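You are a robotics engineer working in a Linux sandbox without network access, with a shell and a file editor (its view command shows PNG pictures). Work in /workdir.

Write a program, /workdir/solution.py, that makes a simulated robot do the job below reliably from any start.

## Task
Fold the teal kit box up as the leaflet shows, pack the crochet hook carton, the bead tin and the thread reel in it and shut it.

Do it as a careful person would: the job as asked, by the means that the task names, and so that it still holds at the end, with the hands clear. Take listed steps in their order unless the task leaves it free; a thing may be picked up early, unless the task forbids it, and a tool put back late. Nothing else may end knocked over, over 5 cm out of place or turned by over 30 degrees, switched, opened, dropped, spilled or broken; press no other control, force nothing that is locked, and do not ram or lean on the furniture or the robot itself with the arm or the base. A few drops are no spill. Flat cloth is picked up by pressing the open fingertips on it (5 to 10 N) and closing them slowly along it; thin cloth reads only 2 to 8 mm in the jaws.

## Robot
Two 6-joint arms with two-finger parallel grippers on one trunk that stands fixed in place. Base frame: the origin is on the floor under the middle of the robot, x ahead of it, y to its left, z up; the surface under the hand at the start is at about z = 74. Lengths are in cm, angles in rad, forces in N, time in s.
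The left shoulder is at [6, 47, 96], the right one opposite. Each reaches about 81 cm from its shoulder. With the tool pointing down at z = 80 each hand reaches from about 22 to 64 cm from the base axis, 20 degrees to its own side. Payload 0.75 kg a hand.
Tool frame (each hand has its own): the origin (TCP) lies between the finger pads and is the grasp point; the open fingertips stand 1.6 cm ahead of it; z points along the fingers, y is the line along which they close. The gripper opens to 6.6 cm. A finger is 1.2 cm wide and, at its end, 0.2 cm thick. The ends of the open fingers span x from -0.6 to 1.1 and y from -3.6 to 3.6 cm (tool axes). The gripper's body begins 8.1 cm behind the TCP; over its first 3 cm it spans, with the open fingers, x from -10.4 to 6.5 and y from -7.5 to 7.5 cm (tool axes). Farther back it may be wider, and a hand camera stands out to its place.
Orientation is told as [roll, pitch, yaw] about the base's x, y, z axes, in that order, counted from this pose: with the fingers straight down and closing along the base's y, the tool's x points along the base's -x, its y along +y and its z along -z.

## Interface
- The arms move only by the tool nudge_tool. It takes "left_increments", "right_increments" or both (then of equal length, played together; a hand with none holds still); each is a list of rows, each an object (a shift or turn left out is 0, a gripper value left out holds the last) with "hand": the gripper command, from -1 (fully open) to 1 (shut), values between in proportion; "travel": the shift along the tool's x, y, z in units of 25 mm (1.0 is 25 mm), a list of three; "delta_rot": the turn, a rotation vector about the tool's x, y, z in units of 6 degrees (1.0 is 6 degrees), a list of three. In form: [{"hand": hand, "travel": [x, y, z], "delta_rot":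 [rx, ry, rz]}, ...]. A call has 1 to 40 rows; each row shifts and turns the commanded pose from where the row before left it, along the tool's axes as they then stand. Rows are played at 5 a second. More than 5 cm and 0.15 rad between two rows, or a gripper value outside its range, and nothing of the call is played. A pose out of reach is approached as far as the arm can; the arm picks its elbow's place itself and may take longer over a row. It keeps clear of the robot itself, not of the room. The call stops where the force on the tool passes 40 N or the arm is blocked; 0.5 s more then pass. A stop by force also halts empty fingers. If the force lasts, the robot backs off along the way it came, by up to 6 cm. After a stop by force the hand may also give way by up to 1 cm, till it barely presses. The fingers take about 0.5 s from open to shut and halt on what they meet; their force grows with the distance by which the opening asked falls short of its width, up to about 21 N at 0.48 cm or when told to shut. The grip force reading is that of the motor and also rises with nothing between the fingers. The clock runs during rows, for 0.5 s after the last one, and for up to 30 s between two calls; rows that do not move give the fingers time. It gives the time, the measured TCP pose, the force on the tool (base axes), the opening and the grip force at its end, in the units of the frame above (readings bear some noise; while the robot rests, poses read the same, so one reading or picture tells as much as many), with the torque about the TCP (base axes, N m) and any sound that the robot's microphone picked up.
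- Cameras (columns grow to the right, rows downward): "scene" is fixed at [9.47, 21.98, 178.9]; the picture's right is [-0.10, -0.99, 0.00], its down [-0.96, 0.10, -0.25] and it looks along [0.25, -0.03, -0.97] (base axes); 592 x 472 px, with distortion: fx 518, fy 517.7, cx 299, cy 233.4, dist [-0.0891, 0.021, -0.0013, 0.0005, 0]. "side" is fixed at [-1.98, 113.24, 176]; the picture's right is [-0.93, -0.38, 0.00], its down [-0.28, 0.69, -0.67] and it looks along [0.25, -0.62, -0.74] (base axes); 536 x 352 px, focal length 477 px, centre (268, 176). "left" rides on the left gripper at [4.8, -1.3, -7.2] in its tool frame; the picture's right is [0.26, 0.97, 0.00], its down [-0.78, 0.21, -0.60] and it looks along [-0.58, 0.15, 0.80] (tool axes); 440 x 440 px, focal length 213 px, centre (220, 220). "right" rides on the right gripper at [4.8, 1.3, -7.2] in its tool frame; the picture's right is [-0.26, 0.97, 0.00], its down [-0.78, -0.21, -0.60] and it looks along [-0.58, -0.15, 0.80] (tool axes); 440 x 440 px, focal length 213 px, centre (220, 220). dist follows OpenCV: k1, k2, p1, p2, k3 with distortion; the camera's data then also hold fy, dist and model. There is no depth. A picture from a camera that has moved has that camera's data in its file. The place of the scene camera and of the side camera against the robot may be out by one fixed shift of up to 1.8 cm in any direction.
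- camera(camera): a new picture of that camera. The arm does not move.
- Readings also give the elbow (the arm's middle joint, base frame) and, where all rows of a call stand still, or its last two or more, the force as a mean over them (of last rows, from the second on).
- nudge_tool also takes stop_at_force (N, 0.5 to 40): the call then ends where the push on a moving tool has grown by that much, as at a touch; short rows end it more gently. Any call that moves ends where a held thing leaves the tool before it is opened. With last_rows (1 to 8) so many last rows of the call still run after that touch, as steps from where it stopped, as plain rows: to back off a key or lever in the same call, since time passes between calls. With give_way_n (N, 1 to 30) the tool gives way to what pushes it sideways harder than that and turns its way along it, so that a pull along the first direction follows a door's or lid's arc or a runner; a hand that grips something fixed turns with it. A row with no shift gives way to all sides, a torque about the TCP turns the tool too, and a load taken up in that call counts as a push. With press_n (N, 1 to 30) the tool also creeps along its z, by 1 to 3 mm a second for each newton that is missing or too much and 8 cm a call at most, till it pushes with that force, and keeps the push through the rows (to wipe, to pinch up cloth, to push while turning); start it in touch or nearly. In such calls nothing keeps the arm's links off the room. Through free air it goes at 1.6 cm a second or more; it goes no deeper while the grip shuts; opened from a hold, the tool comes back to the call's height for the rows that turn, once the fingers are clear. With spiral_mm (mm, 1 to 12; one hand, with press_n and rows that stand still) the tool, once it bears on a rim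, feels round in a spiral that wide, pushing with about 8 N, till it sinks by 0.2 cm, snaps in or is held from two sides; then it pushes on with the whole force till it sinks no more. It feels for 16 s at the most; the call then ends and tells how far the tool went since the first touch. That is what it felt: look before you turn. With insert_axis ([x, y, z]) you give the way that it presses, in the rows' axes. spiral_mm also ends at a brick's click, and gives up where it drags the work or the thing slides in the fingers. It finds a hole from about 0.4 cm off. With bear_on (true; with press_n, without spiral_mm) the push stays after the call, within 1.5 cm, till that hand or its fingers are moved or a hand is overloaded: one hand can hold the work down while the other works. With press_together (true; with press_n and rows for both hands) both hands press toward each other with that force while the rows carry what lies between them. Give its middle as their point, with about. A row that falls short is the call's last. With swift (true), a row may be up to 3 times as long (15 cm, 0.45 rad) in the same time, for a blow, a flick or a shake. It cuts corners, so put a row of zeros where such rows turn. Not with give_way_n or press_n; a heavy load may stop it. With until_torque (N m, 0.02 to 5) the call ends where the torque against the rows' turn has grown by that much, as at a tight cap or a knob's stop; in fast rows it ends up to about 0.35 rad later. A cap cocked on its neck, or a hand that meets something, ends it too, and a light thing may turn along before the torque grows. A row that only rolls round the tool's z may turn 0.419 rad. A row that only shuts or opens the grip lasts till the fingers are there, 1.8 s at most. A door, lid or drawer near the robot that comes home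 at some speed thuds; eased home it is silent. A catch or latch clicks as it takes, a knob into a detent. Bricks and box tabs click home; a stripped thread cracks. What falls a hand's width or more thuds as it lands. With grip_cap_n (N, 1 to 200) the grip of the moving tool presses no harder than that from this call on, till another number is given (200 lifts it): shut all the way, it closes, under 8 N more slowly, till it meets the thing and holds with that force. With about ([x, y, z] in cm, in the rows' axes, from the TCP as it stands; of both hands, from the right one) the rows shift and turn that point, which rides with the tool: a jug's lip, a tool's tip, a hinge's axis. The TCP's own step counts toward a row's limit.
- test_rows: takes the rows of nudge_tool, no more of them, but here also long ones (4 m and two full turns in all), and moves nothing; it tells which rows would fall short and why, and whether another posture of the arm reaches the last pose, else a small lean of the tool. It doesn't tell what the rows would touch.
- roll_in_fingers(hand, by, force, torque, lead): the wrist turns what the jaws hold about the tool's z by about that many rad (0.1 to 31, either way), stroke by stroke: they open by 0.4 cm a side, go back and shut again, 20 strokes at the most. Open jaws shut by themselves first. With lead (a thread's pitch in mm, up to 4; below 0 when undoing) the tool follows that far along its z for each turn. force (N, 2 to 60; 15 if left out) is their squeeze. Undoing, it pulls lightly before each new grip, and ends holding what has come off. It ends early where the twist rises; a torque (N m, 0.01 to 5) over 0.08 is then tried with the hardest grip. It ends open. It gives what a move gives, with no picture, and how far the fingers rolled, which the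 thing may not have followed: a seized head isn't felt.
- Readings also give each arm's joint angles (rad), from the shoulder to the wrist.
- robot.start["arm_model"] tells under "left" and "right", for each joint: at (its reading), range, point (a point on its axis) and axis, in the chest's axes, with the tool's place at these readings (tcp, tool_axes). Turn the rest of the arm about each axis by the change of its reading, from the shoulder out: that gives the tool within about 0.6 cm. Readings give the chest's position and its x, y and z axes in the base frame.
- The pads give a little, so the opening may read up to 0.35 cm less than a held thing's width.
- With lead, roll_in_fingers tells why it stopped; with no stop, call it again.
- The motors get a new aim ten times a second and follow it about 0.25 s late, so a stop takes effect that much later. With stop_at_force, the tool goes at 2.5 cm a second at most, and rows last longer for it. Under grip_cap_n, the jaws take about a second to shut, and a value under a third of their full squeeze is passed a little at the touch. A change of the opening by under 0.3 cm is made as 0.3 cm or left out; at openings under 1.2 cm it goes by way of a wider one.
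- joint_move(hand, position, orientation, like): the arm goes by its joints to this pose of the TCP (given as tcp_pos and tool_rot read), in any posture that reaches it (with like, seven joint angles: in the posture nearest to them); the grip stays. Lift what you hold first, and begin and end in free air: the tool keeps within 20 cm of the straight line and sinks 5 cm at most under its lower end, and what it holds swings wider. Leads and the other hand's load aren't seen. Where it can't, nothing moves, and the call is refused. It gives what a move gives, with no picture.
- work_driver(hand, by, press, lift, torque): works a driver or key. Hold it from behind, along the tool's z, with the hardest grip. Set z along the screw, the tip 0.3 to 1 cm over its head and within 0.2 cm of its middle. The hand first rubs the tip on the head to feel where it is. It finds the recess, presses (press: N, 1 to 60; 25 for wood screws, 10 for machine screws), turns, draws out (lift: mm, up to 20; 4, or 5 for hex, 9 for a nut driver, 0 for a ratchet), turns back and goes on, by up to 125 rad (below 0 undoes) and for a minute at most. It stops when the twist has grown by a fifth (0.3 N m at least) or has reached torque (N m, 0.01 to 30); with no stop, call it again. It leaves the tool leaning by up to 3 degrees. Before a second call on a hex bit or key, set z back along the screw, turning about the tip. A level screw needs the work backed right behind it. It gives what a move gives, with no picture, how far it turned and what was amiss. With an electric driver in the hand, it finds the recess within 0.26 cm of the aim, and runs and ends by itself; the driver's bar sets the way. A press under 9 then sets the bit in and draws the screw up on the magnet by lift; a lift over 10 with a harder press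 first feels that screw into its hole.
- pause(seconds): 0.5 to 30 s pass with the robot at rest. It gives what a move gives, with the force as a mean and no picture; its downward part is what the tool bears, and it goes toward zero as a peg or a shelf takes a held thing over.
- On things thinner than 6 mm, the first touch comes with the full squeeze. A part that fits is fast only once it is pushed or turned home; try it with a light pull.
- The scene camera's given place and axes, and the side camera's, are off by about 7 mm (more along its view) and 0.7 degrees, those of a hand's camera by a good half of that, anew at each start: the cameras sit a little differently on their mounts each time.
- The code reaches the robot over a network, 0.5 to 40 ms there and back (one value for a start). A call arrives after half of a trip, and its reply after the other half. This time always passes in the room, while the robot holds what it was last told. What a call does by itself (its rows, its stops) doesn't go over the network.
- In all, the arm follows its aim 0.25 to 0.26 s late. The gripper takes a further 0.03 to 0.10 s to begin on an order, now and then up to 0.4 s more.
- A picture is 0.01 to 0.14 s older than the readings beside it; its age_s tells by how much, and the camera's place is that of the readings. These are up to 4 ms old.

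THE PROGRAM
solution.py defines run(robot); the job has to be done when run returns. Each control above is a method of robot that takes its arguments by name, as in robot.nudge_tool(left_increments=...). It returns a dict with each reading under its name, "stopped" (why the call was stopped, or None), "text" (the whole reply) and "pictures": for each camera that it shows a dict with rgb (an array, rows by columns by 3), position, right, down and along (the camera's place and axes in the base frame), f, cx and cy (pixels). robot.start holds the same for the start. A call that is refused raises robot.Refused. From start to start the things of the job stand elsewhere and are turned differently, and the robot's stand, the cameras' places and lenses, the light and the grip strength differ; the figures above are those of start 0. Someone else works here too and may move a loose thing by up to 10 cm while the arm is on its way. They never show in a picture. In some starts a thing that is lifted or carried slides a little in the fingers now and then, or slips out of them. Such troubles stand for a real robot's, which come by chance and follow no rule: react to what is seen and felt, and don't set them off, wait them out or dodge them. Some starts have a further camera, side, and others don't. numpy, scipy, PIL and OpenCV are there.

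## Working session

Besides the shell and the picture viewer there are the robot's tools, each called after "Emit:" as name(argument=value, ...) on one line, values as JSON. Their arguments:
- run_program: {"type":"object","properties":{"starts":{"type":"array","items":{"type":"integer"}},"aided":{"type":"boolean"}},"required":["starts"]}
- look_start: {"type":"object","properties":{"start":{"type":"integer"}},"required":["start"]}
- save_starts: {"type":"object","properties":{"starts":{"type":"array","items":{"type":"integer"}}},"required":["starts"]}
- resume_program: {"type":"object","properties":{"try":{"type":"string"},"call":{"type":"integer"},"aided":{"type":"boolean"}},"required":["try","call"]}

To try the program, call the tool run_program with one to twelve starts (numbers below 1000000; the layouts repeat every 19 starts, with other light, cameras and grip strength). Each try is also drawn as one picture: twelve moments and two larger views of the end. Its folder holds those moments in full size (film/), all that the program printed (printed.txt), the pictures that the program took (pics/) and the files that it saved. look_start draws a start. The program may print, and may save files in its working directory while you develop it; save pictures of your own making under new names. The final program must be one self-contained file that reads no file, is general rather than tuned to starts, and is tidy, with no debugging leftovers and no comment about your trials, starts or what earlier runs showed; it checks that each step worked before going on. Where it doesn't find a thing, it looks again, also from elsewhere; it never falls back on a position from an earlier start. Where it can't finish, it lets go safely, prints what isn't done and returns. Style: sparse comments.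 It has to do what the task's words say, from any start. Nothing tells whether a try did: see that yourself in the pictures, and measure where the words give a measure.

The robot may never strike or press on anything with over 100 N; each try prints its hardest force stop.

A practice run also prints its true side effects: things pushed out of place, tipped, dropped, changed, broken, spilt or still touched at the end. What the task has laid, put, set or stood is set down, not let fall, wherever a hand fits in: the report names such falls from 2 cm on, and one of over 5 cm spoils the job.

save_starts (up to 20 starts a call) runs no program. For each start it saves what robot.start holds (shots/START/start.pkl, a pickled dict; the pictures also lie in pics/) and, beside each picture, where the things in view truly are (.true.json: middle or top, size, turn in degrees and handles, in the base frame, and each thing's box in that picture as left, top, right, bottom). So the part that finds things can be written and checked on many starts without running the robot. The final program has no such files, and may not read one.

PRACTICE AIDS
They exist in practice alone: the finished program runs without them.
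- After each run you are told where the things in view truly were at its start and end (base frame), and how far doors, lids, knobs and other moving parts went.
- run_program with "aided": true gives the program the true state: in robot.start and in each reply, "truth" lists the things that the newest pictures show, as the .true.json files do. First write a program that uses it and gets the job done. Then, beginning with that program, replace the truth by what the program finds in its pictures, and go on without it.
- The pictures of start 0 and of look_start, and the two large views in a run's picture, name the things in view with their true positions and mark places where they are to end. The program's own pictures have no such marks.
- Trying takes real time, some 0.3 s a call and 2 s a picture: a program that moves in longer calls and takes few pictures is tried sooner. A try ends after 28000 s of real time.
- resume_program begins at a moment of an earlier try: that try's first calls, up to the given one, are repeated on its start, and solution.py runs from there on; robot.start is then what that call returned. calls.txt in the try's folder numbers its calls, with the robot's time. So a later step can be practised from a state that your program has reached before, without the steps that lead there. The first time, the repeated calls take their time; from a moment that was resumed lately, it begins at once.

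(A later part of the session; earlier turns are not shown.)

```bash
cd /workdir && cat src/g_fold.py
```

```text
# ---------------------------------------------------------------- folding

# a point of the crease, the way the flap lies from it, its length, and how far inside a finger may stand
Flap = namedtuple('Flap', 'u v outward length depth')
FLAPS = {'near side': Flap(-8.6, 1, (-1, 0), 5.4, 4.3), 'far side': Flap(8.6, 2, (1, 0), 5.4, 4.3),
         'near wing': Flap(-8.25, 23.5, (-1, 0), 4.75, 3.8), 'far wing': Flap(8.25, 23.5, (1, 0), 4.75, 3.8),
         'inner': Flap(-2, -14.1, (0, -1), 5.5, 4.3), 'flap': Flap(0, 30.1, (0, 1), 4.65, 3.8)}


def on_front(wall, bend, along):
    """A place on the inner wall, seen from the front crease, for given angles of the front and the inner wall."""
    return (vec(0, .075) + 5.41 * polar(wall) + .49 * polar(wall + bend / 2) + along * polar(wall + bend)
            + .075 * polar(wall + bend - 90))


def on_lid(wall, lid, along, off=0.0, flap=0.0, down=0.0):
    """A place (v, h) on the lid or, down from its end, on its flap."""
    return (vec(8.45, .075) + 5.4 * polar(wall) + along * polar(wall + lid) + off * polar(wall + lid - 90)
            + down * polar(wall + lid + flap))


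class Folder(Bench):
    """Creases the card. It springs back by about 40 %, so every fold is overbent and then measured."""

    def angle(self, name):
        return self.box[name] + (self.box['top'] if name == 'inner' else 0)

    def crease(self, name):
        flap = FLAPS[name]

        def reach(crease):
            return margin('left', [crease.inner((-d, 0), roll, span) for d, span in ((.5, OPEN), (4.5, 1))
                                   for roll in range(-3, 46, 3)])

        creases = [Crease('left', self.box.point(flap.u, flap.v), self.box.direction(*flap.outward), pitch)
                   for pitch in (0, 10, 15, 20, 25, 30, 35)]
        return next((crease for crease in creases if reach(crease) > 0), max(creases, key=reach))

    def land(self, crease, depth, roll, over, force):
        """Stands the inner fingertip on the card, depth inside the crease. Returns where it is aimed."""
        hands, place = self.hands, vec(-depth, CARD)
        hands.travel('left', crease.inner(place + (0, over + 1.5), roll, OPEN), crease.inner(place + (0, over), roll, OPEN))
        touch = place + (0, .2 * (roll < 0))
        hands.move('left', crease.inner(touch + (0, .5), roll, OPEN), crease.inner(touch, roll, OPEN),
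                   crease.inner(touch, roll, OPEN, force), step=1)
        return place

    def skim(self, crease, place, roll, force):
        """Rolls the hand till the outer fingertip, which stood on the table, only just clears it."""
        hands = self.hands
        table = max(crease.tip(hands, 1)[1], crease.tip(hands, -1)[1] - .25)
        roll += max(0, -2 - crease.roll(hands))
        for n in range(10):
            clearance = crease.tip(hands, 1)[1] - table
            if n and .008 < clearance < .05:
                break
            roll += .4 if clearance <= .008 else -max(.25, 6 * clearance)
            hands.move('left', crease.inner(place, roll, OPEN, force))
        return roll

    def squeeze(self, crease, place, roll, force, least, cap):
        hands = self.hands
        while hands.gap('left') > least + .3:
            gap = max(least, hands.gap('left') - 1.5)
            spans = np.linspace(hands.gap('left'), gap, 5)[1:]
            hands.move('left', *[crease.inner(place, roll, span, force) for span in spans], cap=cap)
            if hands.gap('left') > gap + .3:
                break

    def let_spring(self, crease, place, roll, force):
        gap = self.hands.gap('left')
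        way = [crease.inner(place, roll + (2 - roll) * k * k, min(OPEN, gap + (OPEN - gap) * 1.3 * k), force * (1 - k))
               for k in np.linspace(0, 1, 10)[1:]]
        self.hands.move('left', *way, crease.inner(place + (0, 7), 2, OPEN), step=3, turn=7.4, cap=200)

    def lever_up(self, name):
        """Takes the flap between a fingertip inside the crease and one at its edge, and rolls the hand inward."""
        hands, flap, crease, rest = self.hands, FLAPS[name], self.crease(name), max(0, self.angle(name))
        flat = rest < 10
        force, pinch = (vec(0, -24), 10) if flat else (vec(0, -17), 7)
        depth = min(OPEN - flap.length * cos(rest) - (.55 if rest < 30 else .7), flap.depth)
        roll = -3 if flat else .5
        place = self.land(crease, depth, roll, flap.length * sin(rest) + 1.2, force)
        if flat:
            roll = self.skim(crease, place, roll, force)
        if rest < 20:
            span, force = flap.length * cos(rest) + depth, force - (1, 0)
            hands.move('left', *[crease.inner(place, roll, s, force, s - span + .8) for s in ((OPEN + span) / 2, span)], cap=pinch)
        else:
            self.squeeze(crease, place, roll, force, depth + .4, 8)
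        gap = hands.gap('left')
        edge_on = gap > depth + 1.2
        rolls = roll + vec(1.5, 3.5, 6, 9, 12, 16, 20, 25, 30, 35, 40, 45) if flat else np.linspace(roll, 45, 10)[1:]
        way = [crease.inner(place, r, gap if edge_on else depth * cos(r) + .4, force * (1 - r / 150), edge_on) for r in rolls]
        hands.move('left', *way, turn=7, cap=pinch if edge_on else 12)
        if not flat:
            self.squeeze(crease, place, rolls[-1], .7 * force, .3, 7 if edge_on else 14)
        self.let_spring(crease, place, rolls[-1], .7 * force)

    def overbend(self, name, gap):
        """Presses a standing flap nearly flat onto the inner finger and holds it there."""
        flap, crease, force = FLAPS[name], self.crease(name), vec(0, -16)
        depth = min(flap.depth, OPEN - flap.length * cos(self.angle(name)) - .95)
        place = self.land(crease, depth, 1, 6.2, force)
        way = [crease.inner(place, roll, depth * cos(roll) + .4, force) for roll in np.linspace(1, 42, 10)]
        way += [crease.inner(place, 42, span, .8 * force) for span in [*np.linspace(way[-1].gap, gap, 5)] + [gap] * 22]
        self.hands.move('left', *way, turn=7)
        self.let_spring(crease, place, 42, .5 * force)

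    def fold_flap(self, name, least, place, gap=1.6):
        """Works a flap up till it rests at the least angle or more. Each stroke drags the box, so it is put back."""
        box, flap = self.box, FLAPS[name]
        self.watch()
        self.check(('left', 'right'), .6 * flap.u, flap.v)
        for _ in range(16):
            if self.angle(name) >= least:
                return
            if max(box['near side'], box['far side']) > 60:
                self.slide_box(place, 2.6)
            rest = self.angle(name)
            if flap.depth + flap.length * cos(rest) < OPEN - .45:
                self.overbend(name, gap)
                gap = max(gap - .25, .6)
                box.expect(name, box[name] + 6, 12)
            else:
                self.lever_up(name)
                box.expect(name, box[name] + 15, 25)
            box.guess({ear: (box[ear] - 10, 12) for ear in FOLDS if PANELS[ear].parent == name and rest > 36})
            self.check(('left', 'right'), .6 * flap.u, flap.v, name)
        raise Setback(f'the {name} does not stay up')

    def hold_down(self, u, v, lean, spin=0, bearing=0):
        point = self.box.point(u, v, CARD)
        touch = tip_at(point, leaning('left', point, lean, spin, bearing), 0, x=0)
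        self.hands.travel('left', shifted(touch, 1.2 * UP))
        self.hands.move('left', touch, touch._replace(force=-18 * UP), step=.7)

    def twist_ear(self, end):
        """Pinches a front ear from above and turns it in, as far as the wrist allows."""
        box, hands, side, name = self.box, self.hands, END[end] + ' side', END[end] + ' front ear'
        outward, ahead, hinge = box.direction(end, 0), box.direction(0, -1), box.point(8.6 * end, -8.3, .08)

        def pose(wall, fold, flip, lean, gap=None):
            upward, inward = outward * cos(wall) + UP * sin(wall), UP * cos(wall) - outward * sin(wall)
            along = ahead * cos(fold) + inward * sin(fold)
            point = hinge + 3.5 * upward + 3.8 * along
            slant = np.tan(np.radians(lean)) * (along @ unit((SHOULDER['right'] - point) * FLAT))
            return tip_at(point, frame(-upward - slant * along, flip * cross(upward, along)), gap)

        def turn(last, *grip):
            # lifted at first, so that the ear's lower edge passes over the front wall's
            return [shifted(pose(85, fold, *grip), np.interp(fold, (30, 90), (.6, 0)) * UP) for fold in np.linspace(box[name], last, 14)]

        def ease(plan):
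            way = turn(*plan)
            joints = [inverse('right', p, R) for p, R, *_ in way]
            if margin('right', way) < -1.2 or np.abs(np.diff([q[5] for q in joints])).max() > 2:
                return -99
            return plan[0] / 30 + min(0, margin('right', way)) - .01 * plan[2] - .01 * max(abs(q[5]) for q in joints)

        plans = [(last, flip, lean) for last in (162, 90) if last > box[name] + 60 for flip in (1, -1) for lean in (0, 10, 20, 30)]
        last, *grip = plan = max(plans, key=ease)
        if ease(plan) < -50:
            raise Setback(f'the {name} is out of reach')
        astride, way, rest = pose(box[side], box[name], *grip, 4), turn(last, *grip), .58 * last - 6
        hands.travel('right', shifted(astride, 3.5 * UP))
        hands.move('right', astride)
        hands.move('right', astride._replace(gap=0))
        if hands.move('right', way[0], *way, *way[-1:] * 6, turn=7.4, tries=1):
            hands.move('right', *[pose(86, fold, *grip) for fold in np.linspace(last, rest + 7, 5)], pose(86, rest, *grip, 2.5), turn=7.4)
        free = hands.aim['right']._replace(gap=3)
        hands.move('right', free, free, shifted(free, 5 * UP), shifted(free, 9 * UP)._replace(gap=OPEN), step=3)

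    def fold_front_ears(self):
        box, hands = self.box, self.hands
        self.slide_box(PACKING_PLACE)
        for end in (-1, 1):
            name = END[end] + ' front ear'
            for _ in range(5):
                if box[name] > 76:
                    break
                if 'left' not in hands.pressing:
                    self.watch()
                    self.hold_down(0, 21, 20)
                    box.loosen(name, 6)
                    self.check(('right',), 0, -8, name)
                self.twist_ear(end)
                box.loosen(END[end] + ' side', 5)
                box.expect(name, 65, 35)
                self.check(('right',), 4 * end, -8, name)
            else:
                raise Setback(f'the {name} does not stay in')
        self.watch()
        if 'left' in hands.pressing:
            self.let_up('left')

    def crease_front(self):
        """Raises the front wall by the inner wall so that it keeps a bend and a finger fits under it."""
        box, hands, first, rest = self.box, self.hands, self.box['front'], self.angle('inner') + 4
        crease = Crease('right', box.point(0, -8.45), box.direction(0, -1))

        def at(wall, bend, gap=None):
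            return crease.middle(on_front(wall, bend, 3.8), np.clip(wall + bend - 90, -44, 15), gap)

        astride, low, high = at(first, rest, 3), max(rest, 44 - first), max(rest - 20, 32)
        hands.travel('right', shifted(astride, -3.5 * astride.R[:, 2]))
        hands.move('right', astride, step=1)
        hands.move('right', at(first, low, 0), cap=14)
        way = [at(*stage) for stage in np.linspace((first, low), (80, high), 9)]
        hands.move('right', *way, *way[-1:] * 6, at(62, high), at(44, high))
        free = at(44, high, 4)
        hands.move('right', free, free, shifted(free, -4.5 * free.R[:, 2]), cap=200)
        self.watch()
        box.guess({'front': (32, 14), 'inner': (high - box['top'], 12)})
        self.check(('right',), 0, -12, 'front')

    def roll_front_over(self, crease):
        """One finger raises the front wall while the other bends the inner wall over the ears and down."""
        box, hands, rest = self.box, self.hands, self.angle('inner')

        def astride(wall, bend, along, low):
            place = on_front(wall, bend, along) + (.15, .2)
            drop = min(place[1] - low, .76 * OPEN)
            across = max(.1 + low * cos(wall) / sin(wall) - place[0], .84 * drop)
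            return crease.inner(place, -np.degrees(np.arctan2(drop, across)), np.hypot(across, drop))

        risen = max(rest - 5, min(rest + 30, 100))
        way = [astride(*stage) for stage in np.linspace((box['front'], rest, 2.6, 2.3), (76, risen, 3.55, 3.5), 6)]
        way += [astride(wall, bend, 3.55, low) for wall, bend, low in ((78, 78, 3.8), (79, 95, 3.8), (81, 110, 3.8), (83, 125, 3.7),
                                                                       (86, 138, 3.2), (88, 150, 2.7)) if bend > risen]
        hands.travel('right', shifted(way[0], box.direction(0, -4, 2)), shifted(way[0], box.direction(0, -1.5, 1)))
        hands.move('right', *way, crease.outer((.15, 2), 0, 1.9), step=.7)
        hands.move('right', *[crease.outer((.1, 2), 0, span) for span in (1.4, .9, .6, .6)])
        hands.move('right', *[hands.aim['right']._replace(gap=0)] * 3, cap=12)

    def press_home(self):
        """Presses on top of the pinched wall and eases the pinch till the tabs click into their slots."""
        box, hands = self.box, self.hands
        fingers = unit(box.direction(.66, -.27, -1))
        top = tip_at(box.point(-6.1, -8.3, 5.85), frame(fingers, cross(fingers, cross(UP, fingers))), 0)
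        touch, before = hands.aim['left']._replace(force=np.zeros(3)), hands.pose('right')
        up, near = shifted(touch, box.direction(-5, 2, 7)), shifted(top, box.direction(-2, 3, 3))
        hands.move('left', touch, up, *swing('left', up, near), *[shifted(top, 2 * UP)] * 2, turn=7.4)
        hands.trim('left')
        after = hands.pose('right')
        top = top._replace(p=after.p + after.R @ before.R.T @ (top.p - before.p))
        hands.move('left', shifted(top, UP), top, step=.5)
        for force, pinch in ((14, 5), (19, 5), (23, 3), (5, 12), (19, 6), (23, 4)):
            hands.move('left', top._replace(force=-force * UP), tries=1)
            if 'click' not in hands.heard:
                hands.move('right', *[hands.aim['right']._replace(gap=0)] * 5, cap=pinch, tries=1)
            if 'click' in hands.heard:
                break
        hands.move('left', top, shifted(top, 1.5 * UP), shifted(top, box.direction(-4, 7, 4)))

    def fold_front(self):
        box, hands = self.box, self.hands
        # farther out, so that the left wrist clears the robot's trunk
        self.slide_box(PACKING_PLACE + (2, 0), 1)
        self.watch()
        self.hold_down(-2, 6, 30, 180, -38)
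        box.loosen('inner', 3)
        self.check(('right',), 0, -12)
        if box['front'] < 26:
            self.crease_front()
        if box['front'] < 26:
            raise Setback('the front wall does not stay up')
        crease, hands.heard = Crease('right', box.point(4.5, -8.45), box.direction(0, -1)), ''
        self.roll_front_over(crease)
        if .4 < hands.gap('right') < .9:
            self.press_home()
        free = crease.outer((.4, crease.tip(hands, 1)[1]), 0, OPEN)
        hands.move('right', free, free, free, crease.outer((1, 9), 0, OPEN), step=1, cap=200)
        if 'left' in hands.pressing:
            self.let_up('left')
        hands.stow('left')
        self.watch()
        walls = [END[end] + part for end in END for part in (' side', ' front ear')]
        locked = {'front': (90, 1), 'top': (93, 1), 'inner': (87, 1), **{name: (90, 1) for name in walls}}
        sprung = {'front': (55, 25), 'top': (35, 15), 'inner': (75, 25), **{name: (88, 5) for name in walls}}
        self.check(('right',), 0, -5, 'front', guesses=[locked if 'click' in hands.heard else sprung])
        if box['front'] < 82 or self.angle('inner') < 160:
            raise Setback('the inner wall has not locked')
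        box.guess(locked)

    def from_outside(self):
        return frame(self.box.direction(0, sin(58), -cos(58)), self.box.direction(-1, 0))

    def bear_on_front(self):
        """Leans on the top of the front wall with the flanks of the right fingers."""
        box, R = self.box, self.from_outside()
        touch = Way(box.point(0, -8.2, 5.55) - R @ vec(1.35, 0, .2), R, 4)
        self.hands.travel('right', shifted(touch, box.direction(0, -.7, 2)))
        self.hands.move('right', shifted(touch, box.direction(0, -.7)), touch._replace(force=box.direction(0, 5, -14)), step=.5)

    def leave_front(self):
        touch = self.hands.aim['right']._replace(force=np.zeros(3))
        self.hands.move('right', touch, shifted(touch, .8 * UP), shifted(touch, self.box.direction(0, -4.5, 1.5)))

    def sweep_ear(self, end):
        """Pushes a back ear round with the shut fingers."""
        box, hands = self.box, self.hands
        R = leaning('left', box.point(6 * end, 8), 12)

        def at(fold, h=3.2):
            return tip_at(box.point(end * (8.6 - 4 * sin(fold)), 8.22 + 4 * cos(fold), h), R, 0)

        first = box[END[end] + ' back ear'] - 28
        hands.travel('left', at(first, 7))
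        hands.move('left', *map(at, np.linspace(first, 147, 12)), *[at(147)] * 10, *map(at, np.linspace(147, 65, 5)), at(65, 8))

    def fold_back_ears(self):
        box = self.box
        self.hands.stow('left')
        self.bear_on_front()
        box.jostle()
        for end in END:
            box.loosen(END[end] + ' back ear', 6)
        self.inspect('left', 0, 9)
        for end in (1, -1):
            name = END[end] + ' back ear'
            for _ in range(4):
                if box[name] > 80:
                    break
                self.sweep_ear(end)
                box.jostle()
                box.expect(name, 65, 35)
                self.inspect('left', 4 * end, 9, folds=[name])
            else:
                raise Setback(f'the {name} does not stay in')
        self.leave_front()

    def crease_back(self):
        """Raises the lid by its flap so that the back wall keeps a bend."""
        box, hands = self.box, self.hands
        self.slide_box(PACKING_PLACE, 2)
        hands.stow('left')
        self.bear_on_front()
        box.jostle()
        self.inspect('left', 0, 22)
        crease, first = Crease('left', box.point(0, 0), box.direction(0, 1), 20), box['back']

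        def at(wall, gap=None):
            return crease.middle(on_lid(wall, box['lid'], 16.25, 0, box['flap'], 2.6), min(.8 * wall, 42), gap)

        hands.travel('left', shifted(at(first, 3.5), 4 * UP))
        hands.move('left', at(first))
        hands.move('left', at(first, 0), cap=14)
        hands.move('left', *map(at, np.linspace(first, 65, 8)), *[at(65)] * 6, *map(at, np.linspace(65, 20, 4)))
        hands.move('left', at(20, 4), at(20, 4), shifted(at(20, 4), 6 * UP), cap=200)
        self.leave_front()
        box.jostle()
        box.guess({'back': (14, 8), 'lid': (4, 6), 'flap': (box['flap'], 5)})
        self.watch()
        self.inspect('left', 0, 20, 'right', folds=['back'])
        if not self.lid_is_lifted():
            raise Setback('the back wall does not stay up')

    def lid_is_lifted(self):
        return self.box['back'] + .75 * self.box['lid'] >= 10

    def bring_lid_over(self):
        """Carries the lid over from behind. Returns whether its wings have entered the box."""
        box, hands = self.box, self.hands
        crease = Crease('left', box.point(0, 0), box.direction(0, 1))

        def behind(wall, lid, along, lean=55):
            return crease.middle(on_lid(wall, lid, along, .2), -lean, 0)

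        # the wall must stand before the lid is bent, or the wings land on the back ears
        bent = np.clip(box['lid'], 18, 55)
        hands.travel('left', behind(5, 0, 21, 42))
        hands.move('left', behind(5, 0, 17, 42), behind(10, 0, 15.3, 44), behind(25, 0, 15.3, 48), behind(40, 8, 14),
                   behind(50, 14, 10), behind(58, 10, 4), *[behind(wall, 0, -.7) for wall in (66, 78, 88)], step=1.2)
        hands.move('left', behind(88, bent, .3), behind(89, bent + 5, 2), behind(90, min(bent + 18, 58), 4.5),
                   *[behind(90, max(bent, 52), 8)] * 2, step=.8)
        if np.linalg.norm(hands.pose('left').p - hands.aim['left'].p) > 1.1:
            return False
        return hands.move('left', self.on_top(56), self.on_top(58), step=.7, tries=1)

    def on_top(self, lid, u=0, v=1):
        """The shut left fingers on the lid, over (u, v)."""
        crease = Crease('left', self.box.point(u, 0), self.box.direction(0, 1))
        return crease.middle((v, 5.55 + (8.45 - v) * cos(lid) / sin(lid)), -55, 0)

    def tuck_flap(self):
        """Lowers the lid while the right fingertips steer its flap in behind the front wall."""
        box, hands = self.box, self.hands

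        def beside(lid, out, below):
            v, h = on_lid(90, lid, 16.25 + out, -below)
            return tip_at(box.point(0, v - .15, h), self.from_outside(), 4, x=-.3)

        hands.move('right', beside(65, 6, 5), beside(65, 5, 3.2))
        hands.move('left', self.on_top(65), step=.5)
        box.jostle(.7, 2)
        if not self.look('right', guesses=[{'back': (90, 2), 'lid': (65, 4), 'flap': (78, 6)}]) or box['back'] < 80:
            return
        # the finger goes straight down, as it would drag the box along if it slid
        u, v, h = (hands.tip('left') - box.point(0, 0)) @ about(UP, box['yaw'])
        lid = np.clip(np.degrees(np.arctan2(8.45 - v, h - 5.55)), 62, 67)
        hands.move('right', beside(lid, 2, 3.2), beside(lid, -1.5, 2.9), step=.7)
        stages = ((69, -1.5, 2.8), (72, -1.35, 2.7), (75, -1.1, 2.45), (78, -.8, 2.05), (80, -.5, 1.7))
        hands.go({'left': [self.on_top(stage[0], u, v) for stage in stages], 'right': [beside(*stage) for stage in stages]})
        entered = hands.pose('left').p[2] - hands.aim['left'].p[2] < .8
        hands.move('right', beside(80, 2.8, 1), beside(70, 7, 1.2))
        if entered:
            hands.move('left', self.on_top(85, u, v), self.on_top(89, u, v), step=.5)

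    def leave_lid(self):
        here = self.hands.aim['left']
        self.hands.move('left', *[shifted(here, self.box.direction(0, v, h)) for v, h in ((0, 1.5), (4, 10), (12, 12))])

    def lower_lid(self):
        box, hands = self.box, self.hands
        if box['back'] < 80 or box['lid'] < 50:
            if not self.lid_is_lifted():
                self.crease_back()
            self.bear_on_front()
            box.jostle()
            self.inspect('left', 0, 15)
            entered = self.bring_lid_over()
            if not entered:
                self.leave_lid()
            self.leave_front()
        else:
            hands.travel('right', tip_at(box.point(0, -14, 8), self.from_outside(), 4))
            hands.travel('left', self.on_top(min(box['lid'], 63) - 10))
            hands.move('left', self.on_top(60), step=.5)
            entered = True
        if entered:
            self.tuck_flap()
            self.leave_lid()
        self.check_lid()

    def press_lid(self):
        point = self.box.point(0, -4.5, 5.15)
        touch = tip_at(point, leaning('left', point, 25), OPEN)
        self.hands.travel('left', shifted(touch, 3.5 * UP))
        self.hands.move('left', touch, *[touch._replace(force=-6 * UP)] * 3, step=.5)
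        self.let_up('left', 5)
        self.check_lid()

    def check_lid(self):
        self.hands.stow('left')
        self.watch()
        self.check(('right',), 0, -4, guesses=[{'back': (88, 2), 'lid': (90, 6), 'flap': (86, 4)},
                                              {'back': (88, 3), 'lid': (62, 8), 'flap': (77, 8)},
                                              {'back': (16, 7), 'lid': (7, 7), 'flap': (78, 7)},
                                              {'back': (45, 12), 'lid': (36, 12), 'flap': (77, 8)}])

    def shut(self):
        def ajar():
            return 180 - self.box['back'] - self.box['lid']

        self.check_lid()
        if ajar() > 14:
            self.lower_lid()
        if ajar() <= 14:
            self.press_lid()
        if ajar() > 7:
            raise Setback('the lid does not stay shut')
```

```bash
cd /workdir && cat src/a_geom.py; cat mock.py | head -120
```

```text
"""Folds the teal kit box, packs the carton, the tin and the reel in it and shuts it.

Lengths are in cm, forces in N, joint angles in rad and all other angles in degrees.
Box axes: u runs from the near side to the far side, v from the front wall to the lid, h up from the table.
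"""
import re
from collections import namedtuple
from copy import deepcopy
from functools import lru_cache

import cv2
import numpy as np
from scipy.spatial.transform import Rotation

TABLE = 74.0
UP = np.array([0.0, 0.0, 1.0])
FLAT = np.array([1.0, 1.0, 0.0])


class Setback(Exception):
    """A step did not go as planned and may be tried again."""


class Failure(Exception):
    """The job cannot be finished."""


def vec(*values):
    return np.array(values, float)


def unit(v):
    return np.asarray(v, float) / np.linalg.norm(v)


def cos(deg):
    return np.cos(np.radians(deg))


def sin(deg):
    return np.sin(np.radians(deg))


def polar(deg):
    return vec(cos(deg), sin(deg))


def wrap(rad):
    return (rad + np.pi) % (2 * np.pi) - np.pi


def cross(a, b):
    return vec(a[1] * b[2] - a[2] * b[1], a[2] * b[0] - a[0] * b[2], a[0] * b[1] - a[1] * b[0])


def turned(rotvec):
    return cv2.Rodrigues(np.asarray(rotvec, float))[0]


def turn_of(R):
    return Rotation.from_matrix(R).as_rotvec()


def about(axis, deg):
    return turned(np.radians(deg) * np.asarray(axis, float))


def frame(z, y):
    z = unit(z)
    y = unit(y - z * (y @ z))
    return np.column_stack([cross(y, z), y, z])


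# ---------------------------------------------------------------- arm kinematics

SHOULDER = {'left': vec(6, 47, 96), 'right': vec(6, -47, 96)}
UPPER_ARM, FOREARM, TOOL, ELBOW_CRANK = 30.594, 30.0, 20.0, np.arctan2(6, 30)
STIFFNESS = vec(90, 265, 227, 12, 37, 10)
OPEN = 6.6


def forearm_axes(waist, slope):
    out = vec(np.cos(waist), np.sin(waist), 0)
    side = vec(-out[1], out[0], 0)
    along = out * np.cos(slope) + UP * np.sin(slope)
    return out, side, along, cross(side, along)


def forward(hand, q):
    lift = np.pi / 2 - q[1] - ELBOW_CRANK
    out, side, along, down = forearm_axes(q[0], lift - q[2])
    wrist = SHOULDER[hand] + UPPER_ARM * (out * np.cos(lift) + UP * np.sin(lift)) + FOREARM * along
    z = along * np.cos(q[4]) + np.sin(q[4]) * (down * np.cos(q[3]) + side * np.sin(q[3]))
    hinge = unit(cross(along, z))
    return wrist + TOOL * z, frame(z, hinge * np.cos(q[5]) + cross(z, hinge) * np.sin(q[5]))


def inverse(hand, p, R):
    """Joint angles for a TCP pose, or None beyond the arm's length."""
    z, y = R[:, 2], R[:, 1]
    w = p - TOOL * z - SHOULDER[hand]
    d = np.linalg.norm(w)
    if not 5 < d < UPPER_ARM + FOREARM - .05:
        return None
    waist = np.arctan2(w[1], w[0])
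    lift = np.arcsin(w[2] / d) + np.arccos((UPPER_ARM ** 2 + d * d - FOREARM ** 2) / (2 * UPPER_ARM * d))
    elbow = np.arccos((d * d - UPPER_ARM ** 2 - FOREARM ** 2) / (2 * UPPER_ARM * FOREARM))
    _, side, along, down = forearm_axes(waist, lift - elbow)
    hinge = unit(cross(along, z))
    return vec(waist, np.pi / 2 - lift - ELBOW_CRANK, elbow, np.arctan2(z @ side, z @ down),
               np.arccos(np.clip(z @ along, -1, 1)), np.arctan2(cross(hinge, y) @ z, hinge @ y))


def margin(hand, way):
    """How far the poses keep from the arm's limits, roughly in cm; below 0 they come close to one."""
    worst = 9.0
    for p, R, *_ in way:
        q = inverse(hand, p, R)
        if q is None:
            return -9.0
        reach = np.linalg.norm(p - TOOL * R[:, 2] - SHOULDER[hand])
        worst = min(worst, 57.3 - reach, 10 * (q[4] - .3), 10 * (2.05 - q[4]), 10 * (2.85 - abs(q[5])),
                    20 * (1.14 - q[1]))
    return worst


def friction_band(q):
    """Least and most by which weight and friction leave each joint off its command."""
    lift = np.pi / 2 - q[1] - ELBOW_CRANK
    slope = lift - q[2]
    hand = np.cos(slope) * np.cos(q[4]) + np.sin(slope) * np.sin(q[4]) * np.cos(q[3])
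    shoulder = np.cos(lift) + .6 * np.cos(slope) + .15 * hand
    elbow = np.cos(slope) + .25 * hand
    return (vec(-.002, -.0267 + .0136 * shoulder, -.0173 + .0105 * elbow, -.004, -.0055, -.004),
            vec(.004, -.0007 + .0257 * shoulder, .0032 + .0063 * elbow, .004, .0047, .004))


def wind_up(hand, q, force):
    """By how much to command each joint too far so that the tool pushes with this force."""
    if not force.any():
        return np.zeros(6)
    p = forward(hand, q)[0]
    return vec(*[(forward(hand, q + d)[0] - p) @ force * 100 for d in np.eye(6) * 1e-4]) / STIFFNESS


# A waypoint: TCP pose, jaw opening (None keeps it) and the force to push with.
Way = namedtuple('Way', 'p R gap force', defaults=(None, np.zeros(3)))


def tip_at(point, R, gap=None, force=0, y=0.0, x=.25):
    """The waypoint that brings the point (x, y) of the fingertips' plane to a place."""
    return Way(point - R @ vec(x, y, 1.6), R, gap, force + np.zeros(3))


def shifted(way, by):
    return way._replace(p=way.p + by)


def leaning(hand, point, lean, spin=0, bearing=0):
    """A tool orientation whose fingers point away from the shoulder by the angle lean."""
    out = about(UP, bearing) @ unit((point - SHOULDER[hand]) * FLAT)
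    return frame(out * sin(lean) - UP * cos(lean), cross(UP, out)) @ about(UP, spin)


"""Kinematic dry run of solution.py: perfect arms, folds follow a script. python3 mock.py START.."""
import sys,runpy,pickle,numpy as np,data
from scipy.spatial import cKDTree
from dry import hull,BODY
from xlib import R_of,rpy_of,rv2R,A,SH
S={-d['run']:d for d in data.shots() if d['cam']=='scene'}
for k in map(int,sys.argv[1:]):
    g=runpy.run_path('solution.py')['run'].__globals__; s=S[k]['s']; T=S[k]['T']
    g['friction_band']=lambda q:(np.zeros(6),np.zeros(6)); g['wind_up']=lambda *a:np.zeros(6)
    class M:
        class Refused(Exception): pass
        def __init__(m):
            m.start=dict(S[k]['r']); m.p={a:(np.array(m.start[a+'_tcp_pos']),R_of(m.start[a+'_tool_rot'])) for a in SH}; m.g={a:6.6 for a in SH}; m.t=0; m.block=0; m.times={}
        def nudge_tool(m,left_increments=None,right_increments=None,**kw):
            rows={'left':left_increments,'right':right_increments}; n=max(len(v or []) for v in rows.values()); dm=zm=99; xm=-99
            assert not(left_increments and right_increments) or len(left_increments)==len(right_increments)
            for i in range(n):
                for a,v in rows.items():
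                    if not v: continue
                    r=v[i]; p,R=m.p[a]; m.p[a]=(p+R@A(*r['travel'])*2.5,R@rv2R(A(*r['delta_rot'])*np.radians(6)))
                    if 'hand' in r: m.g[a]=max((1-r['hand'])*3.3,m.block)
                H={a:hull(a,*m.p[a],m.g[a]) for a in SH}
                if np.linalg.norm(m.p['left'][0]-m.p['right'][0])<40: dm=min(dm,cKDTree(H['left']).query(H['right'],distance_upper_bound=8)[0].min())
                zm=min(zm,min((BODY[a]@m.p[a][1].T+m.p[a][0])[:,2].min() for a in SH)-74)
                h=H['left']; h=h[np.abs(h[:,1]-s['y']-7)<23]
                if len(h): xm=max(xm,(h[:,0]-.27*(h[:,2]-74)).max()-LEAF)
            m.t+=n*.2+.5; sp=g['SPY']
            if dm<3.3: print('[%d %s clear %.1f]'%(sp.n,sp.tag,dm),end='')
            if zm<.6: print('[%d %s low %.1f]'%(sp.n,sp.tag,zm),end='')
            if xm>0: print('[%d %s leaflet %.1f]'%(sp.n,sp.tag,xm),end='')
            r=dict(stopped=None,text='time_s',heard='')
            for a in SH: r.update({a+'_tcp_pos':list(m.p[a][0]),a+'_tool_rot':list(rpy_of(m.p[a][1])),a+'_finger_gap':m.g[a],a+'_gripper_force':0,a+'_elbow':[10,0,130],a+'_contact_force':[0,0,0]})
            return r
        def camera(m,camera): return dict(pictures={camera:S[k]['r']['pictures'][camera]},text='')
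        def pause(m,seconds): return m.nudge_tool([{'travel':[0,0,0],'delta_rot':[0,0,0]}])
    LEAF=max(55,(np.vstack([p.outline for p in g['PANELS'].values()])@rv2R([0,0,np.radians(s['yaw'])])[:2,:2].T)[:,0].max()+s['x']+2)
    import os; rs=np.random.RandomState(k+100*int(os.environ.get('SEED',0))); JIT={n:rs.uniform(-1,1,2)*float(os.environ.get('JIT',0)) for n in ('tin','reel','carton')}
    m=M(); Tr=g['Tracker']; B=g['Bench']; F=g['Folder']
    def search(t,*a):
        for n in ('x','y','yaw'): t.expect(n,s[n],.1)
    def observe(t,*a):
        for n in g['FOLDS']: t.expect(n,86 if 'ear' in n and t[n]==65 else 92 if n=='lid' and t[n]==80 else t[n],.1)
        return True
    g['Hands'].trim=lambda *a:0
    Tr.search=search; Tr.observe=observe; Tr.fit_fingertips=lambda *a:0
    def note(b,p,names=g['KINDS'],*a):
        for n,mm in (('tin','bead tin'),('reel','thread reel'),('carton','crochet hook carton')): b.things.setdefault(n,g['Spot'](A(*T[mm]['centre'][:2])+JIT[n],T[mm]['yaw']))
        return set(names)
    B.note_things=note
    def wrap(c,name,before=None,after=None):
        f=getattr(c,name)
        def w(self,*a,**kw):
            before and before(self,*a); r=f(self,*a,**kw); after and after(self,*a); return r
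        setattr(c,name,w)
    wrap(B,'carry',lambda b,h,n,*a:setattr(m,'block',g['KINDS'][n].width-.1),lambda b,*a:setattr(m,'block',0))
    wrap(F,'lever_up',after=lambda b,n,*a:b.box.expect(n,b.box[n]+(8 if b.box[n]<25 else 25),1))
    wrap(F,'overbend',after=lambda b,n,*a:b.box.expect(n,85,1))
    F.skim=lambda b,c,p,r,f:-1.3
    oldgrips=g['grips']
    def grips(h,n,a,b,r):
        o=oldgrips(h,n,a,b,r); print('%s%s(%.0f %.0f)>(%.0f %.0f)s%.1ft%.0f '%(h[0],n[0],*a.xy,*b.xy,o[0],np.degrees(np.arccos(-o[1][2,2]))),end='') if b.xy[1]<-8 or h=='left' or o[0]<-.6 else 0; return o
    g['grips']=grips
    wrap(F,'roll_front_over',lambda *a:setattr(m,'block',.55),lambda *a:setattr(m,'block',0))
    wrap(F,'press_home',after=lambda b,*a:setattr(b.hands,'heard','click'))
    wrap(g['Job'],'attempt',after=lambda b,st:m.times.update({st.__name__:round(m.t)}))
    print('== start',k); g['run'](m)
```

```bash
cd /workdir && cat > t_x.py <<'E'
import json,glob
for s in range(19):
    f=sorted(glob.glob('shots/%d/pics/*scene*.true.json'%s))[0]
    T=json.load(open(f)); T=T if isinstance(T,list) else T.get('things',T)
    print(s,' | '.join('%s %s'%(t['name'][-7:],[round(x) for x in t.get('centre',t.get('top',[0]))[:2]]) for t in T if not ('box' in t['name'] and t['name']!='teal kit box') and 'centre' in t and t['name'] in ('teal kit box','crochet hook carton','bead tin','thread reel') or 'leaf' in t['name']))
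E
python3 t_x.py 2>&1 | cut -c1-200; grep -h "would meet" runs/0[56]*/trace.txt | cut -c1-260 | head -20
```

```text
0 kit box [35, 34] |  carton [38, -12] | ead tin [30, 0] | ad reel [53, 10] | leaflet [64, 41]
1 kit box [36, 17] |  carton [33, -21] | ead tin [35, -11] | ad reel [45, -8]
2 kit box [46, 7] |  carton [49, -27] | ead tin [43, -17] | ad reel [60, -14]
3 kit box [38, 22] |  carton [36, -20] | ead tin [30, -11] | ad reel [38, -9]
4 kit box [44, 24] |  carton [40, -15] | ead tin [33, -1] | ad reel [47, -2]
5 kit box [47, 7] |  carton [41, -34] | ead tin [34, -22] | ad reel [56, -17]
6 kit box [39, 19] |  carton [40, -19] | ead tin [29, -2] | ad reel [39, -5]
7 kit box [45, 19] |  carton [50, -17] | ead tin [37, -11] | ad reel [51, -6]
8 kit box [45, 20] |  carton [45, -15] | ead tin [29, -9] | ad reel [33, -1]
9 kit box [43, 24] |  carton [39, -11] | ead tin [39, -2] | ad reel [54, 0]
10 kit box [47, 22] |  carton [46, -18] | ead tin [31, -8] | ad reel [50, -5]
11 kit box [48, 15] |  carton [45, -16] | ead tin [25, -7] | ad reel [40, -7]
12 kit box [41, 22] |  carton [38, -15] | ead tin [33, -7] | ad reel [40, -7]
13 kit box [36, 18] |  carton [42, -16] | ead tin [32, -7] | ad reel [52, -4]
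14 kit box [34, 15] |  carton [45, -18] | ead tin [27, -6] | ad reel [50, -8]
15 kit box [43, 16] |  carton [43, -19] | ead tin [30, 0] | ad reel [39, -8]
16 kit box [47, 24] |  carton [39, -12] | ead tin [31, -2] | ad reel [54, -3]
17 kit box [32, 20] |  carton [42, -21] | ead tin [31, -11] | ad reel [40, -3]
18 kit box [40, 16] |  carton [33, -16] | ead tin [30, -5] | ad reel [44, -12]
284   . travel  R40 (-20.74 -27.58 9.22) g1.60/0 F[7, 8, -6] iw=30 ns=87 nfe=-36 nbe=-37 fs=81 fbe=-7 box [39.9, 0.5, 74.1] 2.0 t0 >> right hand out of reach, approached as far as the arm can: row 2 (row 2: the arm would meet the robot's body; 
285   . travel  R40 (-25.65 -34.96 11.68) g1.60/0 F[6, 9, -4] iw=30 ns=87 nfe=-36 nbe=-37 fs=81 fbe=-7 box [39.9, 0.5, 74.1] 2.0 t0 >> right hand out of reach, approached as far as the arm can: row 3 (row 3: the arm would meet the robot's body; 
287   .   R4 (-25.73 -35.10 11.70) g3.10/0 F[3, 8, -5] iw=30 ns=87 nfe=-36 nbe=-37 fs=81 fbe=-7 box [39.9, 0.5, 74.1] 2.0 t0 >> right hand out of reach, approached as far as the arm can: row 1 (row 1: the arm would meet the robot's body; 
288   .   R4 (-25.70 -35.13 11.74) g3.10/0 F[6, 8, -1] iw=30 ns=87 nfe=-36 nbe=-37 fs=81 fbe=-7 box [39.9, 0.5, 74.1] 2.0 t0 >> right hand out of reach, approached as far as the arm can: row 3 (row 3: the arm would meet the robot's body; 
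289   .   R2 (-25.71 -35.14 11.73) g3.10/0 F[7, 9, -2] iw=30 ns=87 nfe=-36 nbe=-37 fs=81 fbe=-7 box [39.9, 0.5, 74.1] 2.0 t0 >> right hand out of reach, approached as far as the arm can: row 1 (row 1: the arm would meet the robot's body; 
290   . travel  R40 (-25.71 -35.17 11.71) g3.10/0 F[6, 8, -2] iw=30 ns=87 nfe=-36 nbe=-37 fs=81 fbe=-7 box [39.9, 0.5, 74.1] 2.0 t0 >> right hand out of reach, approached as far as the arm can: row 1 (row 1: the arm would meet the robot's body; 
291   . travel  R40 (-25.72 -35.18 11.70) g3.10/0 F[5, 8, -2] iw=30 ns=87 nfe=-36 nbe=-37 fs=81 fbe=-7 box [39.9, 0.5, 74.1] 2.0 t0 >> right hand out of reach, approached as far as the arm can: row 1 (row 1: the arm would meet the robot's body; 
293   .   R4 (-25.73 -35.22 11.69) g4.60/0 F[3, 5, -4] iw=30 ns=87 nfe=-36 nbe=-37 fs=81 fbe=-7 box [39.9, 0.5, 74.1] 2.0 t0 >> right hand out of reach, approached as far as the arm can: row 3 (row 3: the arm would meet the robot's body; 
294   .   R2 (-25.73 -35.22 11.69) g4.60/0 F[2, 5, -4] iw=30 ns=87 nfe=-36 nbe=-37 fs=81 fbe=-7 box [39.9, 0.5, 74.1] 2.0 t0 >> right hand out of reach, approached as far as the arm can: row 1 (row 1: the arm would meet the robot's body; 
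295   .   R2 (-25.73 -35.24 11.68) g4.60/0 F[4, 5, -4] iw=30 ns=87 nfe=-36 nbe=-37 fs=81 fbe=-7 box [39.9, 0.5, 74.1] 2.0 t0 >> right hand out of reach, approached as far as the arm can: row 1 (row 1: the arm would meet the robot's body; 
297   . travel  R40 (-25.74 -35.26 11.68) g4.60/0 F[2, 4, -4] iw=30 ns=87 nfe=-36 nbe=-37 box [39.9, 0.5, 74.1] 2.0 t0 >> right hand out of reach, approached as far as the arm can: row 1 (row 1: the arm would meet the robot's body; 
298   . travel  R40 (-25.75 -35.27 11.68) g4.60/0 F[2, 4, -4] iw=30 ns=87 nfe=-36 nbe=-37 box [39.9, 0.5, 74.1] 2.0 t0 >> right hand out of reach, approached as far as the arm can: row 1 (row 1: the arm would meet the robot's body; 
299   . travel  L8 (-11.26 4.83 9.42) g4.00/0 F[-6, 6, 1] ns=75 nfe=-11 nbe=-11 fs=24 fbe=1 box [31.4, 18.0, 74.1] 4.0 t0 >> left hand out of reach, approached as far as the arm can: row 8 (row 8: the arm would meet the robot's body; s
301   . slide_box  L2 (-10.87 3.68 6.37) g4.00/0 F[-1, 1, 5] ns=75 nfe=-11 nbe=-11 fs=24 fbe=1 box [31.4, 18.0, 74.1] 4.0 t0 >> left hand out of reach, approached as far as the arm can: row 1 (row 1: the arm would meet the robot's body; s
302   . slide_box  L2 (-10.88 3.68 6.36) g4.00/0 F[-1, 1, 4] ns=75 nfe=-11 nbe=-11 fs=24 fbe=1 box [31.4, 18.0, 74.1] 4.0 t0 >> left hand out of reach, approached as far as the arm can: row 1 (row 1: the arm would meet the robot's body; s
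303   . slide_box  L2 (-10.88 3.69 6.35) g4.00/0 F[-1, 1, 6] ns=75 nfe=-11 nbe=-11 fs=24 fbe=1 box [31.4, 18.0, 74.1] 4.0 t0 >> left hand out of reach, approached as far as the arm can: row 1 (row 1: the arm would meet the robot's body; s
304   . slide_box  L2 (-10.93 3.76 6.25) g0.00/26 F[-1, 2, 2] ns=75 nfe=-11 nbe=-11 fs=24 fbe=1 box [31.4, 18.0, 74.1] 4.0 t0 >> left hand out of reach, approached as far as the arm can: row 1 (row 1: the arm would meet the robot's body; s
318   . travel  L8 (-10.86 4.67 9.47) g4.00/0 F[-6, 8, 1] ns=68 nfe=-8 nbe=-8 fs=24 fbe=1 box [30.8, 18.0, 74.1] 4.0 t0 >> left hand out of reach, approached as far as the arm can: row 7 (row 7: the arm would meet the robot's body; s
319   . travel  L2 (-11.40 4.05 8.07) g4.00/0 F[-2, 1, 4] ns=68 nfe=-8 nbe=-8 fs=24 fbe=1 box [30.8, 18.0, 74.1] 4.0 t0 >> left hand out of reach, approached as far as the arm can: row 2 (row 2: the arm would meet the robot's body; s
207   . travel  L9 (-8.55 4.03 7.61) g4.00/0 F[2, -2, 4] ns=88 nfe=-34 nbe=-35 fs=88 ffe=-9 fbe=-9 box [31.2, 17.6, 74.1] 4.0 t0 >> left hand out of reach, approached as far as the arm can: row 8 (row 8: the arm would meet the robot's body; s
```

View /workdir/start0/pics/000_side.png

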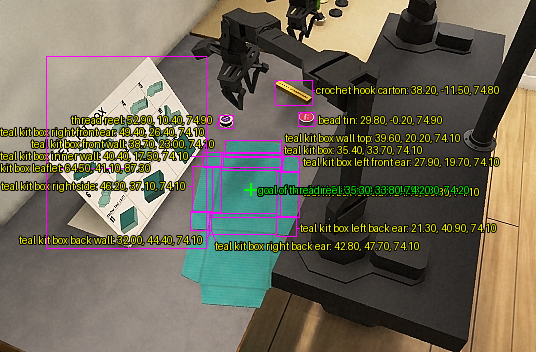

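View /workdir/start0/pics/000_scene.png

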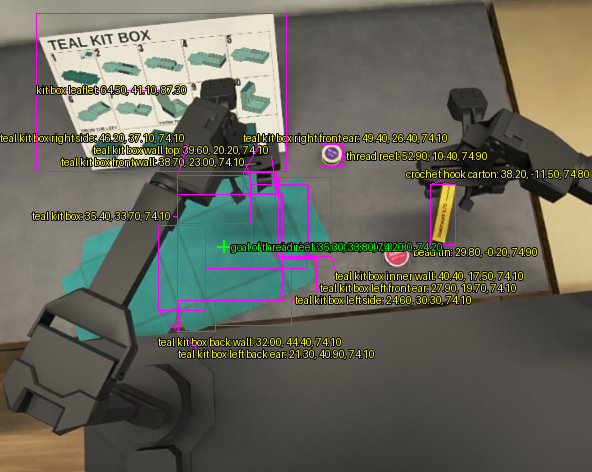

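```bash
cd /workdir && cat > t_x.py <<'E'
import glob,pickle,numpy as np
for f in sorted(glob.glob('runs/0[56]*/log.pkl')):
    L=pickle.load(open(f,'rb')); last={}; held=set()
    for e in L:
        for a in ('left','right'):
            if e.get('tag')=='carry' and e.get(a+'_gripper_force',0)>3: held.add(a); p=np.array(e[a+'_tcp_pos'][:2]); [last.pop(n) for n in list(last) if np.linalg.norm(last[n]-p)<4]
        for t in e.get('truth') or []:
            if t['name'] in ('bead tin','thread reel','crochet hook carton'):
                c=np.array(t['centre'][:2]); n=t['name']
                near=min(np.linalg.norm(np.array(e[a+'_tcp_pos'])-t['centre']) for a in ('left','right'))
                if n in last and np.linalg.norm(c-last[n])>2 : print(f.split('/')[1],e['n'],e.get('tag'),n[-5:],last[n],c,'%.1f'%np.linalg.norm(c-last[n]),'hand %.0f'%near)
                last[n]=c
                if near<3: last.pop(n)
E
python3 t_x.py 2>&1 | cut -c1-120 | head -60
```

```text
Traceback (most recent call last):
  File "/workdir/t_x.py", line 10, in <module>
    near=min(np.linalg.norm(np.array(e[a+'_tcp_pos'])-t['centre']) for a in ('left','right'))
  File "/workdir/t_x.py", line 10, in <genexpr>
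    near=min(np.linalg.norm(np.array(e[a+'_tcp_pos'])-t['centre']) for a in ('left','right'))
                                     ~^^^^^^^^^^^^^^
KeyError: 'left_tcp_pos'
```

```bash
cd /workdir && sed -i "s/for a in ('left','right'))$/for a in ('left','right')) if 'left_tcp_pos' in e else 99/" t_x.py && python3 t_x.py 2>&1 | cut -c1-120 | head -70
```

```text
050_start12 298 slide_box arton [ 51.4 -15.7] [ 51.9 -19.3] 3.6 hand 32
050_start4 60 travel  reel [46.8 -2.3] [44.3 -2.6] 2.5 hand 6
050_start4 61 carry  reel [44.3 -2.6] [39.3 -3.1] 5.0 hand 8
051_start16 513 travel d tin [ 33.4 -23.6] [ 31.1 -29.1] 6.0 hand 8
051_start16 538 carry  reel [54.6 -3.2] [43.4 -3.4] 11.2 hand 2
051_start8 50 travel d tin [28.6 -8.7] [ 25.1 -14.6] 6.9 hand 8
052_start0 575 bring_lid_over arton [39.1  1.9] [40.1 -0.7] 2.8 hand 10
052_start0 575 bring_lid_over d tin [35.5 -3.5] [35.7 -5.5] 2.0 hand 6
052_start0 575 bring_lid_over  reel [43.2 -3.4] [43.2 -7. ] 3.6 hand 8
052_start0 576 bring_lid_over arton [40.1 -0.7] [39.9 -3.7] 3.0 hand 7
052_start0 576 bring_lid_over d tin [35.7 -5.5] [35.2 -8.7] 3.2 hand 5
052_start0 576 bring_lid_over  reel [43.2 -7. ] [ 42.7 -10.4] 3.4 hand 7
052_start6 505 slide_box arton [ 50.4 -19.3] [ 50.7 -22.5] 3.2 hand 26
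052_start6 784 bring_lid_over arton [38.4  1.4] [40.2 -0.3] 2.5 hand 11
052_start6 784 bring_lid_over  reel [42.1 -3.9] [43.1 -6. ] 2.3 hand 9
052_start6 793 tuck_flap arton [40.5 -1.4] [40.4 -6.7] 5.3 hand 9
052_start6 793 tuck_flap d tin [36.  -6.2] [ 35.9 -11.5] 5.3 hand 6
052_start6 793 tuck_flap  reel [43.2 -7.3] [ 43.1 -12.4] 5.1 hand 9
053_start11 282 slide_box arton [ 50.9 -19.8] [ 51.2 -22.4] 2.6 hand 26
053_start12 39 travel arton [ 37.8 -15.2] [ 36.8 -21.2] 6.1 hand 8
053_start12 40 carry arton [ 36.8 -21.2] [ 36.2 -24.2] 3.1 hand 10
056_start23 50 travel d tin [33.  -0.7] [32.4 -5.6] 4.9 hand 7
056_start23 51 carry d tin [32.4 -5.6] [32.1 -8.8] 3.2 hand 9
056_start24 40 travel d tin [ 33.6 -22.1] [ 36.9 -18. ] 5.3 hand 6
056_start25 230 slide_box arton [ 50.5 -19.4] [ 50.6 -22.1] 2.7 hand 26
056_start32 40 travel arton [ 41.5 -16.4] [ 36.4 -20. ] 6.2 hand 8
056_start34 41 travel arton [ 42.6 -19. ] [ 37.6 -21.9] 5.8 hand 8
056_start34 42 carry arton [ 37.6 -21.9] [ 35.1 -23.3] 2.9 hand 9
056_start35 61 carry  reel [54.8 -3.1] [ 57.7 -23.4] 20.5 hand 2
056_start35 208 slide_box arton [ 51.6 -18.8] [ 51.9 -21.7] 2.9 hand 27
056_start36 629 travel  reel [ 57.8 -24.3] [ 64.1 -24.3] 6.3 hand 8
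062_start48 663 tuck_flap arton [39.2  0.2] [39.9 -1.7] 2.0 hand 7
062_start48 663 tuck_flap  reel [42.7 -5.8] [42.9 -8. ] 2.2 hand 9
064_start53 273 twist_ear arton [ 51.1 -19.3] [ 51.9 -14.6] 4.8 hand 6
064_start54 40 travel arton [ 38.8 -11.5] [ 44.7 -11. ] 5.9 hand 8
064_start54 568 carry arton [ 51.9 -21.5] [39.6  2.8] 27.2 hand 2
064_start59 695 travel arton [42.6  4.5] [45.3 -6. ] 10.8 hand 12
064_start59 695 travel d tin [38.8 -0.9] [ 42.5 -12. ] 11.7 hand 16
064_start59 695 travel  reel [46.1 -1.5] [ 49.8 -11.2] 10.4 hand 17
065_start62 485 travel d tin [ 34.5 -24.8] [ 30.1 -21.7] 5.4 hand 7
065_start62 486 carry d tin [ 30.1 -21.7] [ 28.2 -20.4] 2.3 hand 8
065_start66 40 travel arton [ 39.1 -11.4] [ 44.5 -13.7] 5.9 hand 7
065_start66 237 slide_box arton [ 51.4 -19.2] [ 51.8 -22.2] 3.0 hand 26
065_start72 237 slide_box arton [ 51.1 -19.3] [ 51.1 -21.6] 2.3 hand 26
066_start75 265 slide_box arton [ 51.6 -19. ] [ 52.  -21.6] 2.6 hand 26
066_start76 50 travel d tin [29.8 -0.2] [23.9  1.4] 6.1 hand 8
066_start78 65 travel d tin [ 40.2 -21.8] [ 39.9 -27.2] 5.4 hand 7
066_start78 66 carry d tin [ 39.9 -27.2] [ 39.7 -30. ] 2.8 hand 9
066_start83 241 slide_box arton [ 51.2 -20.3] [ 51.4 -22.6] 2.3 hand 26
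```

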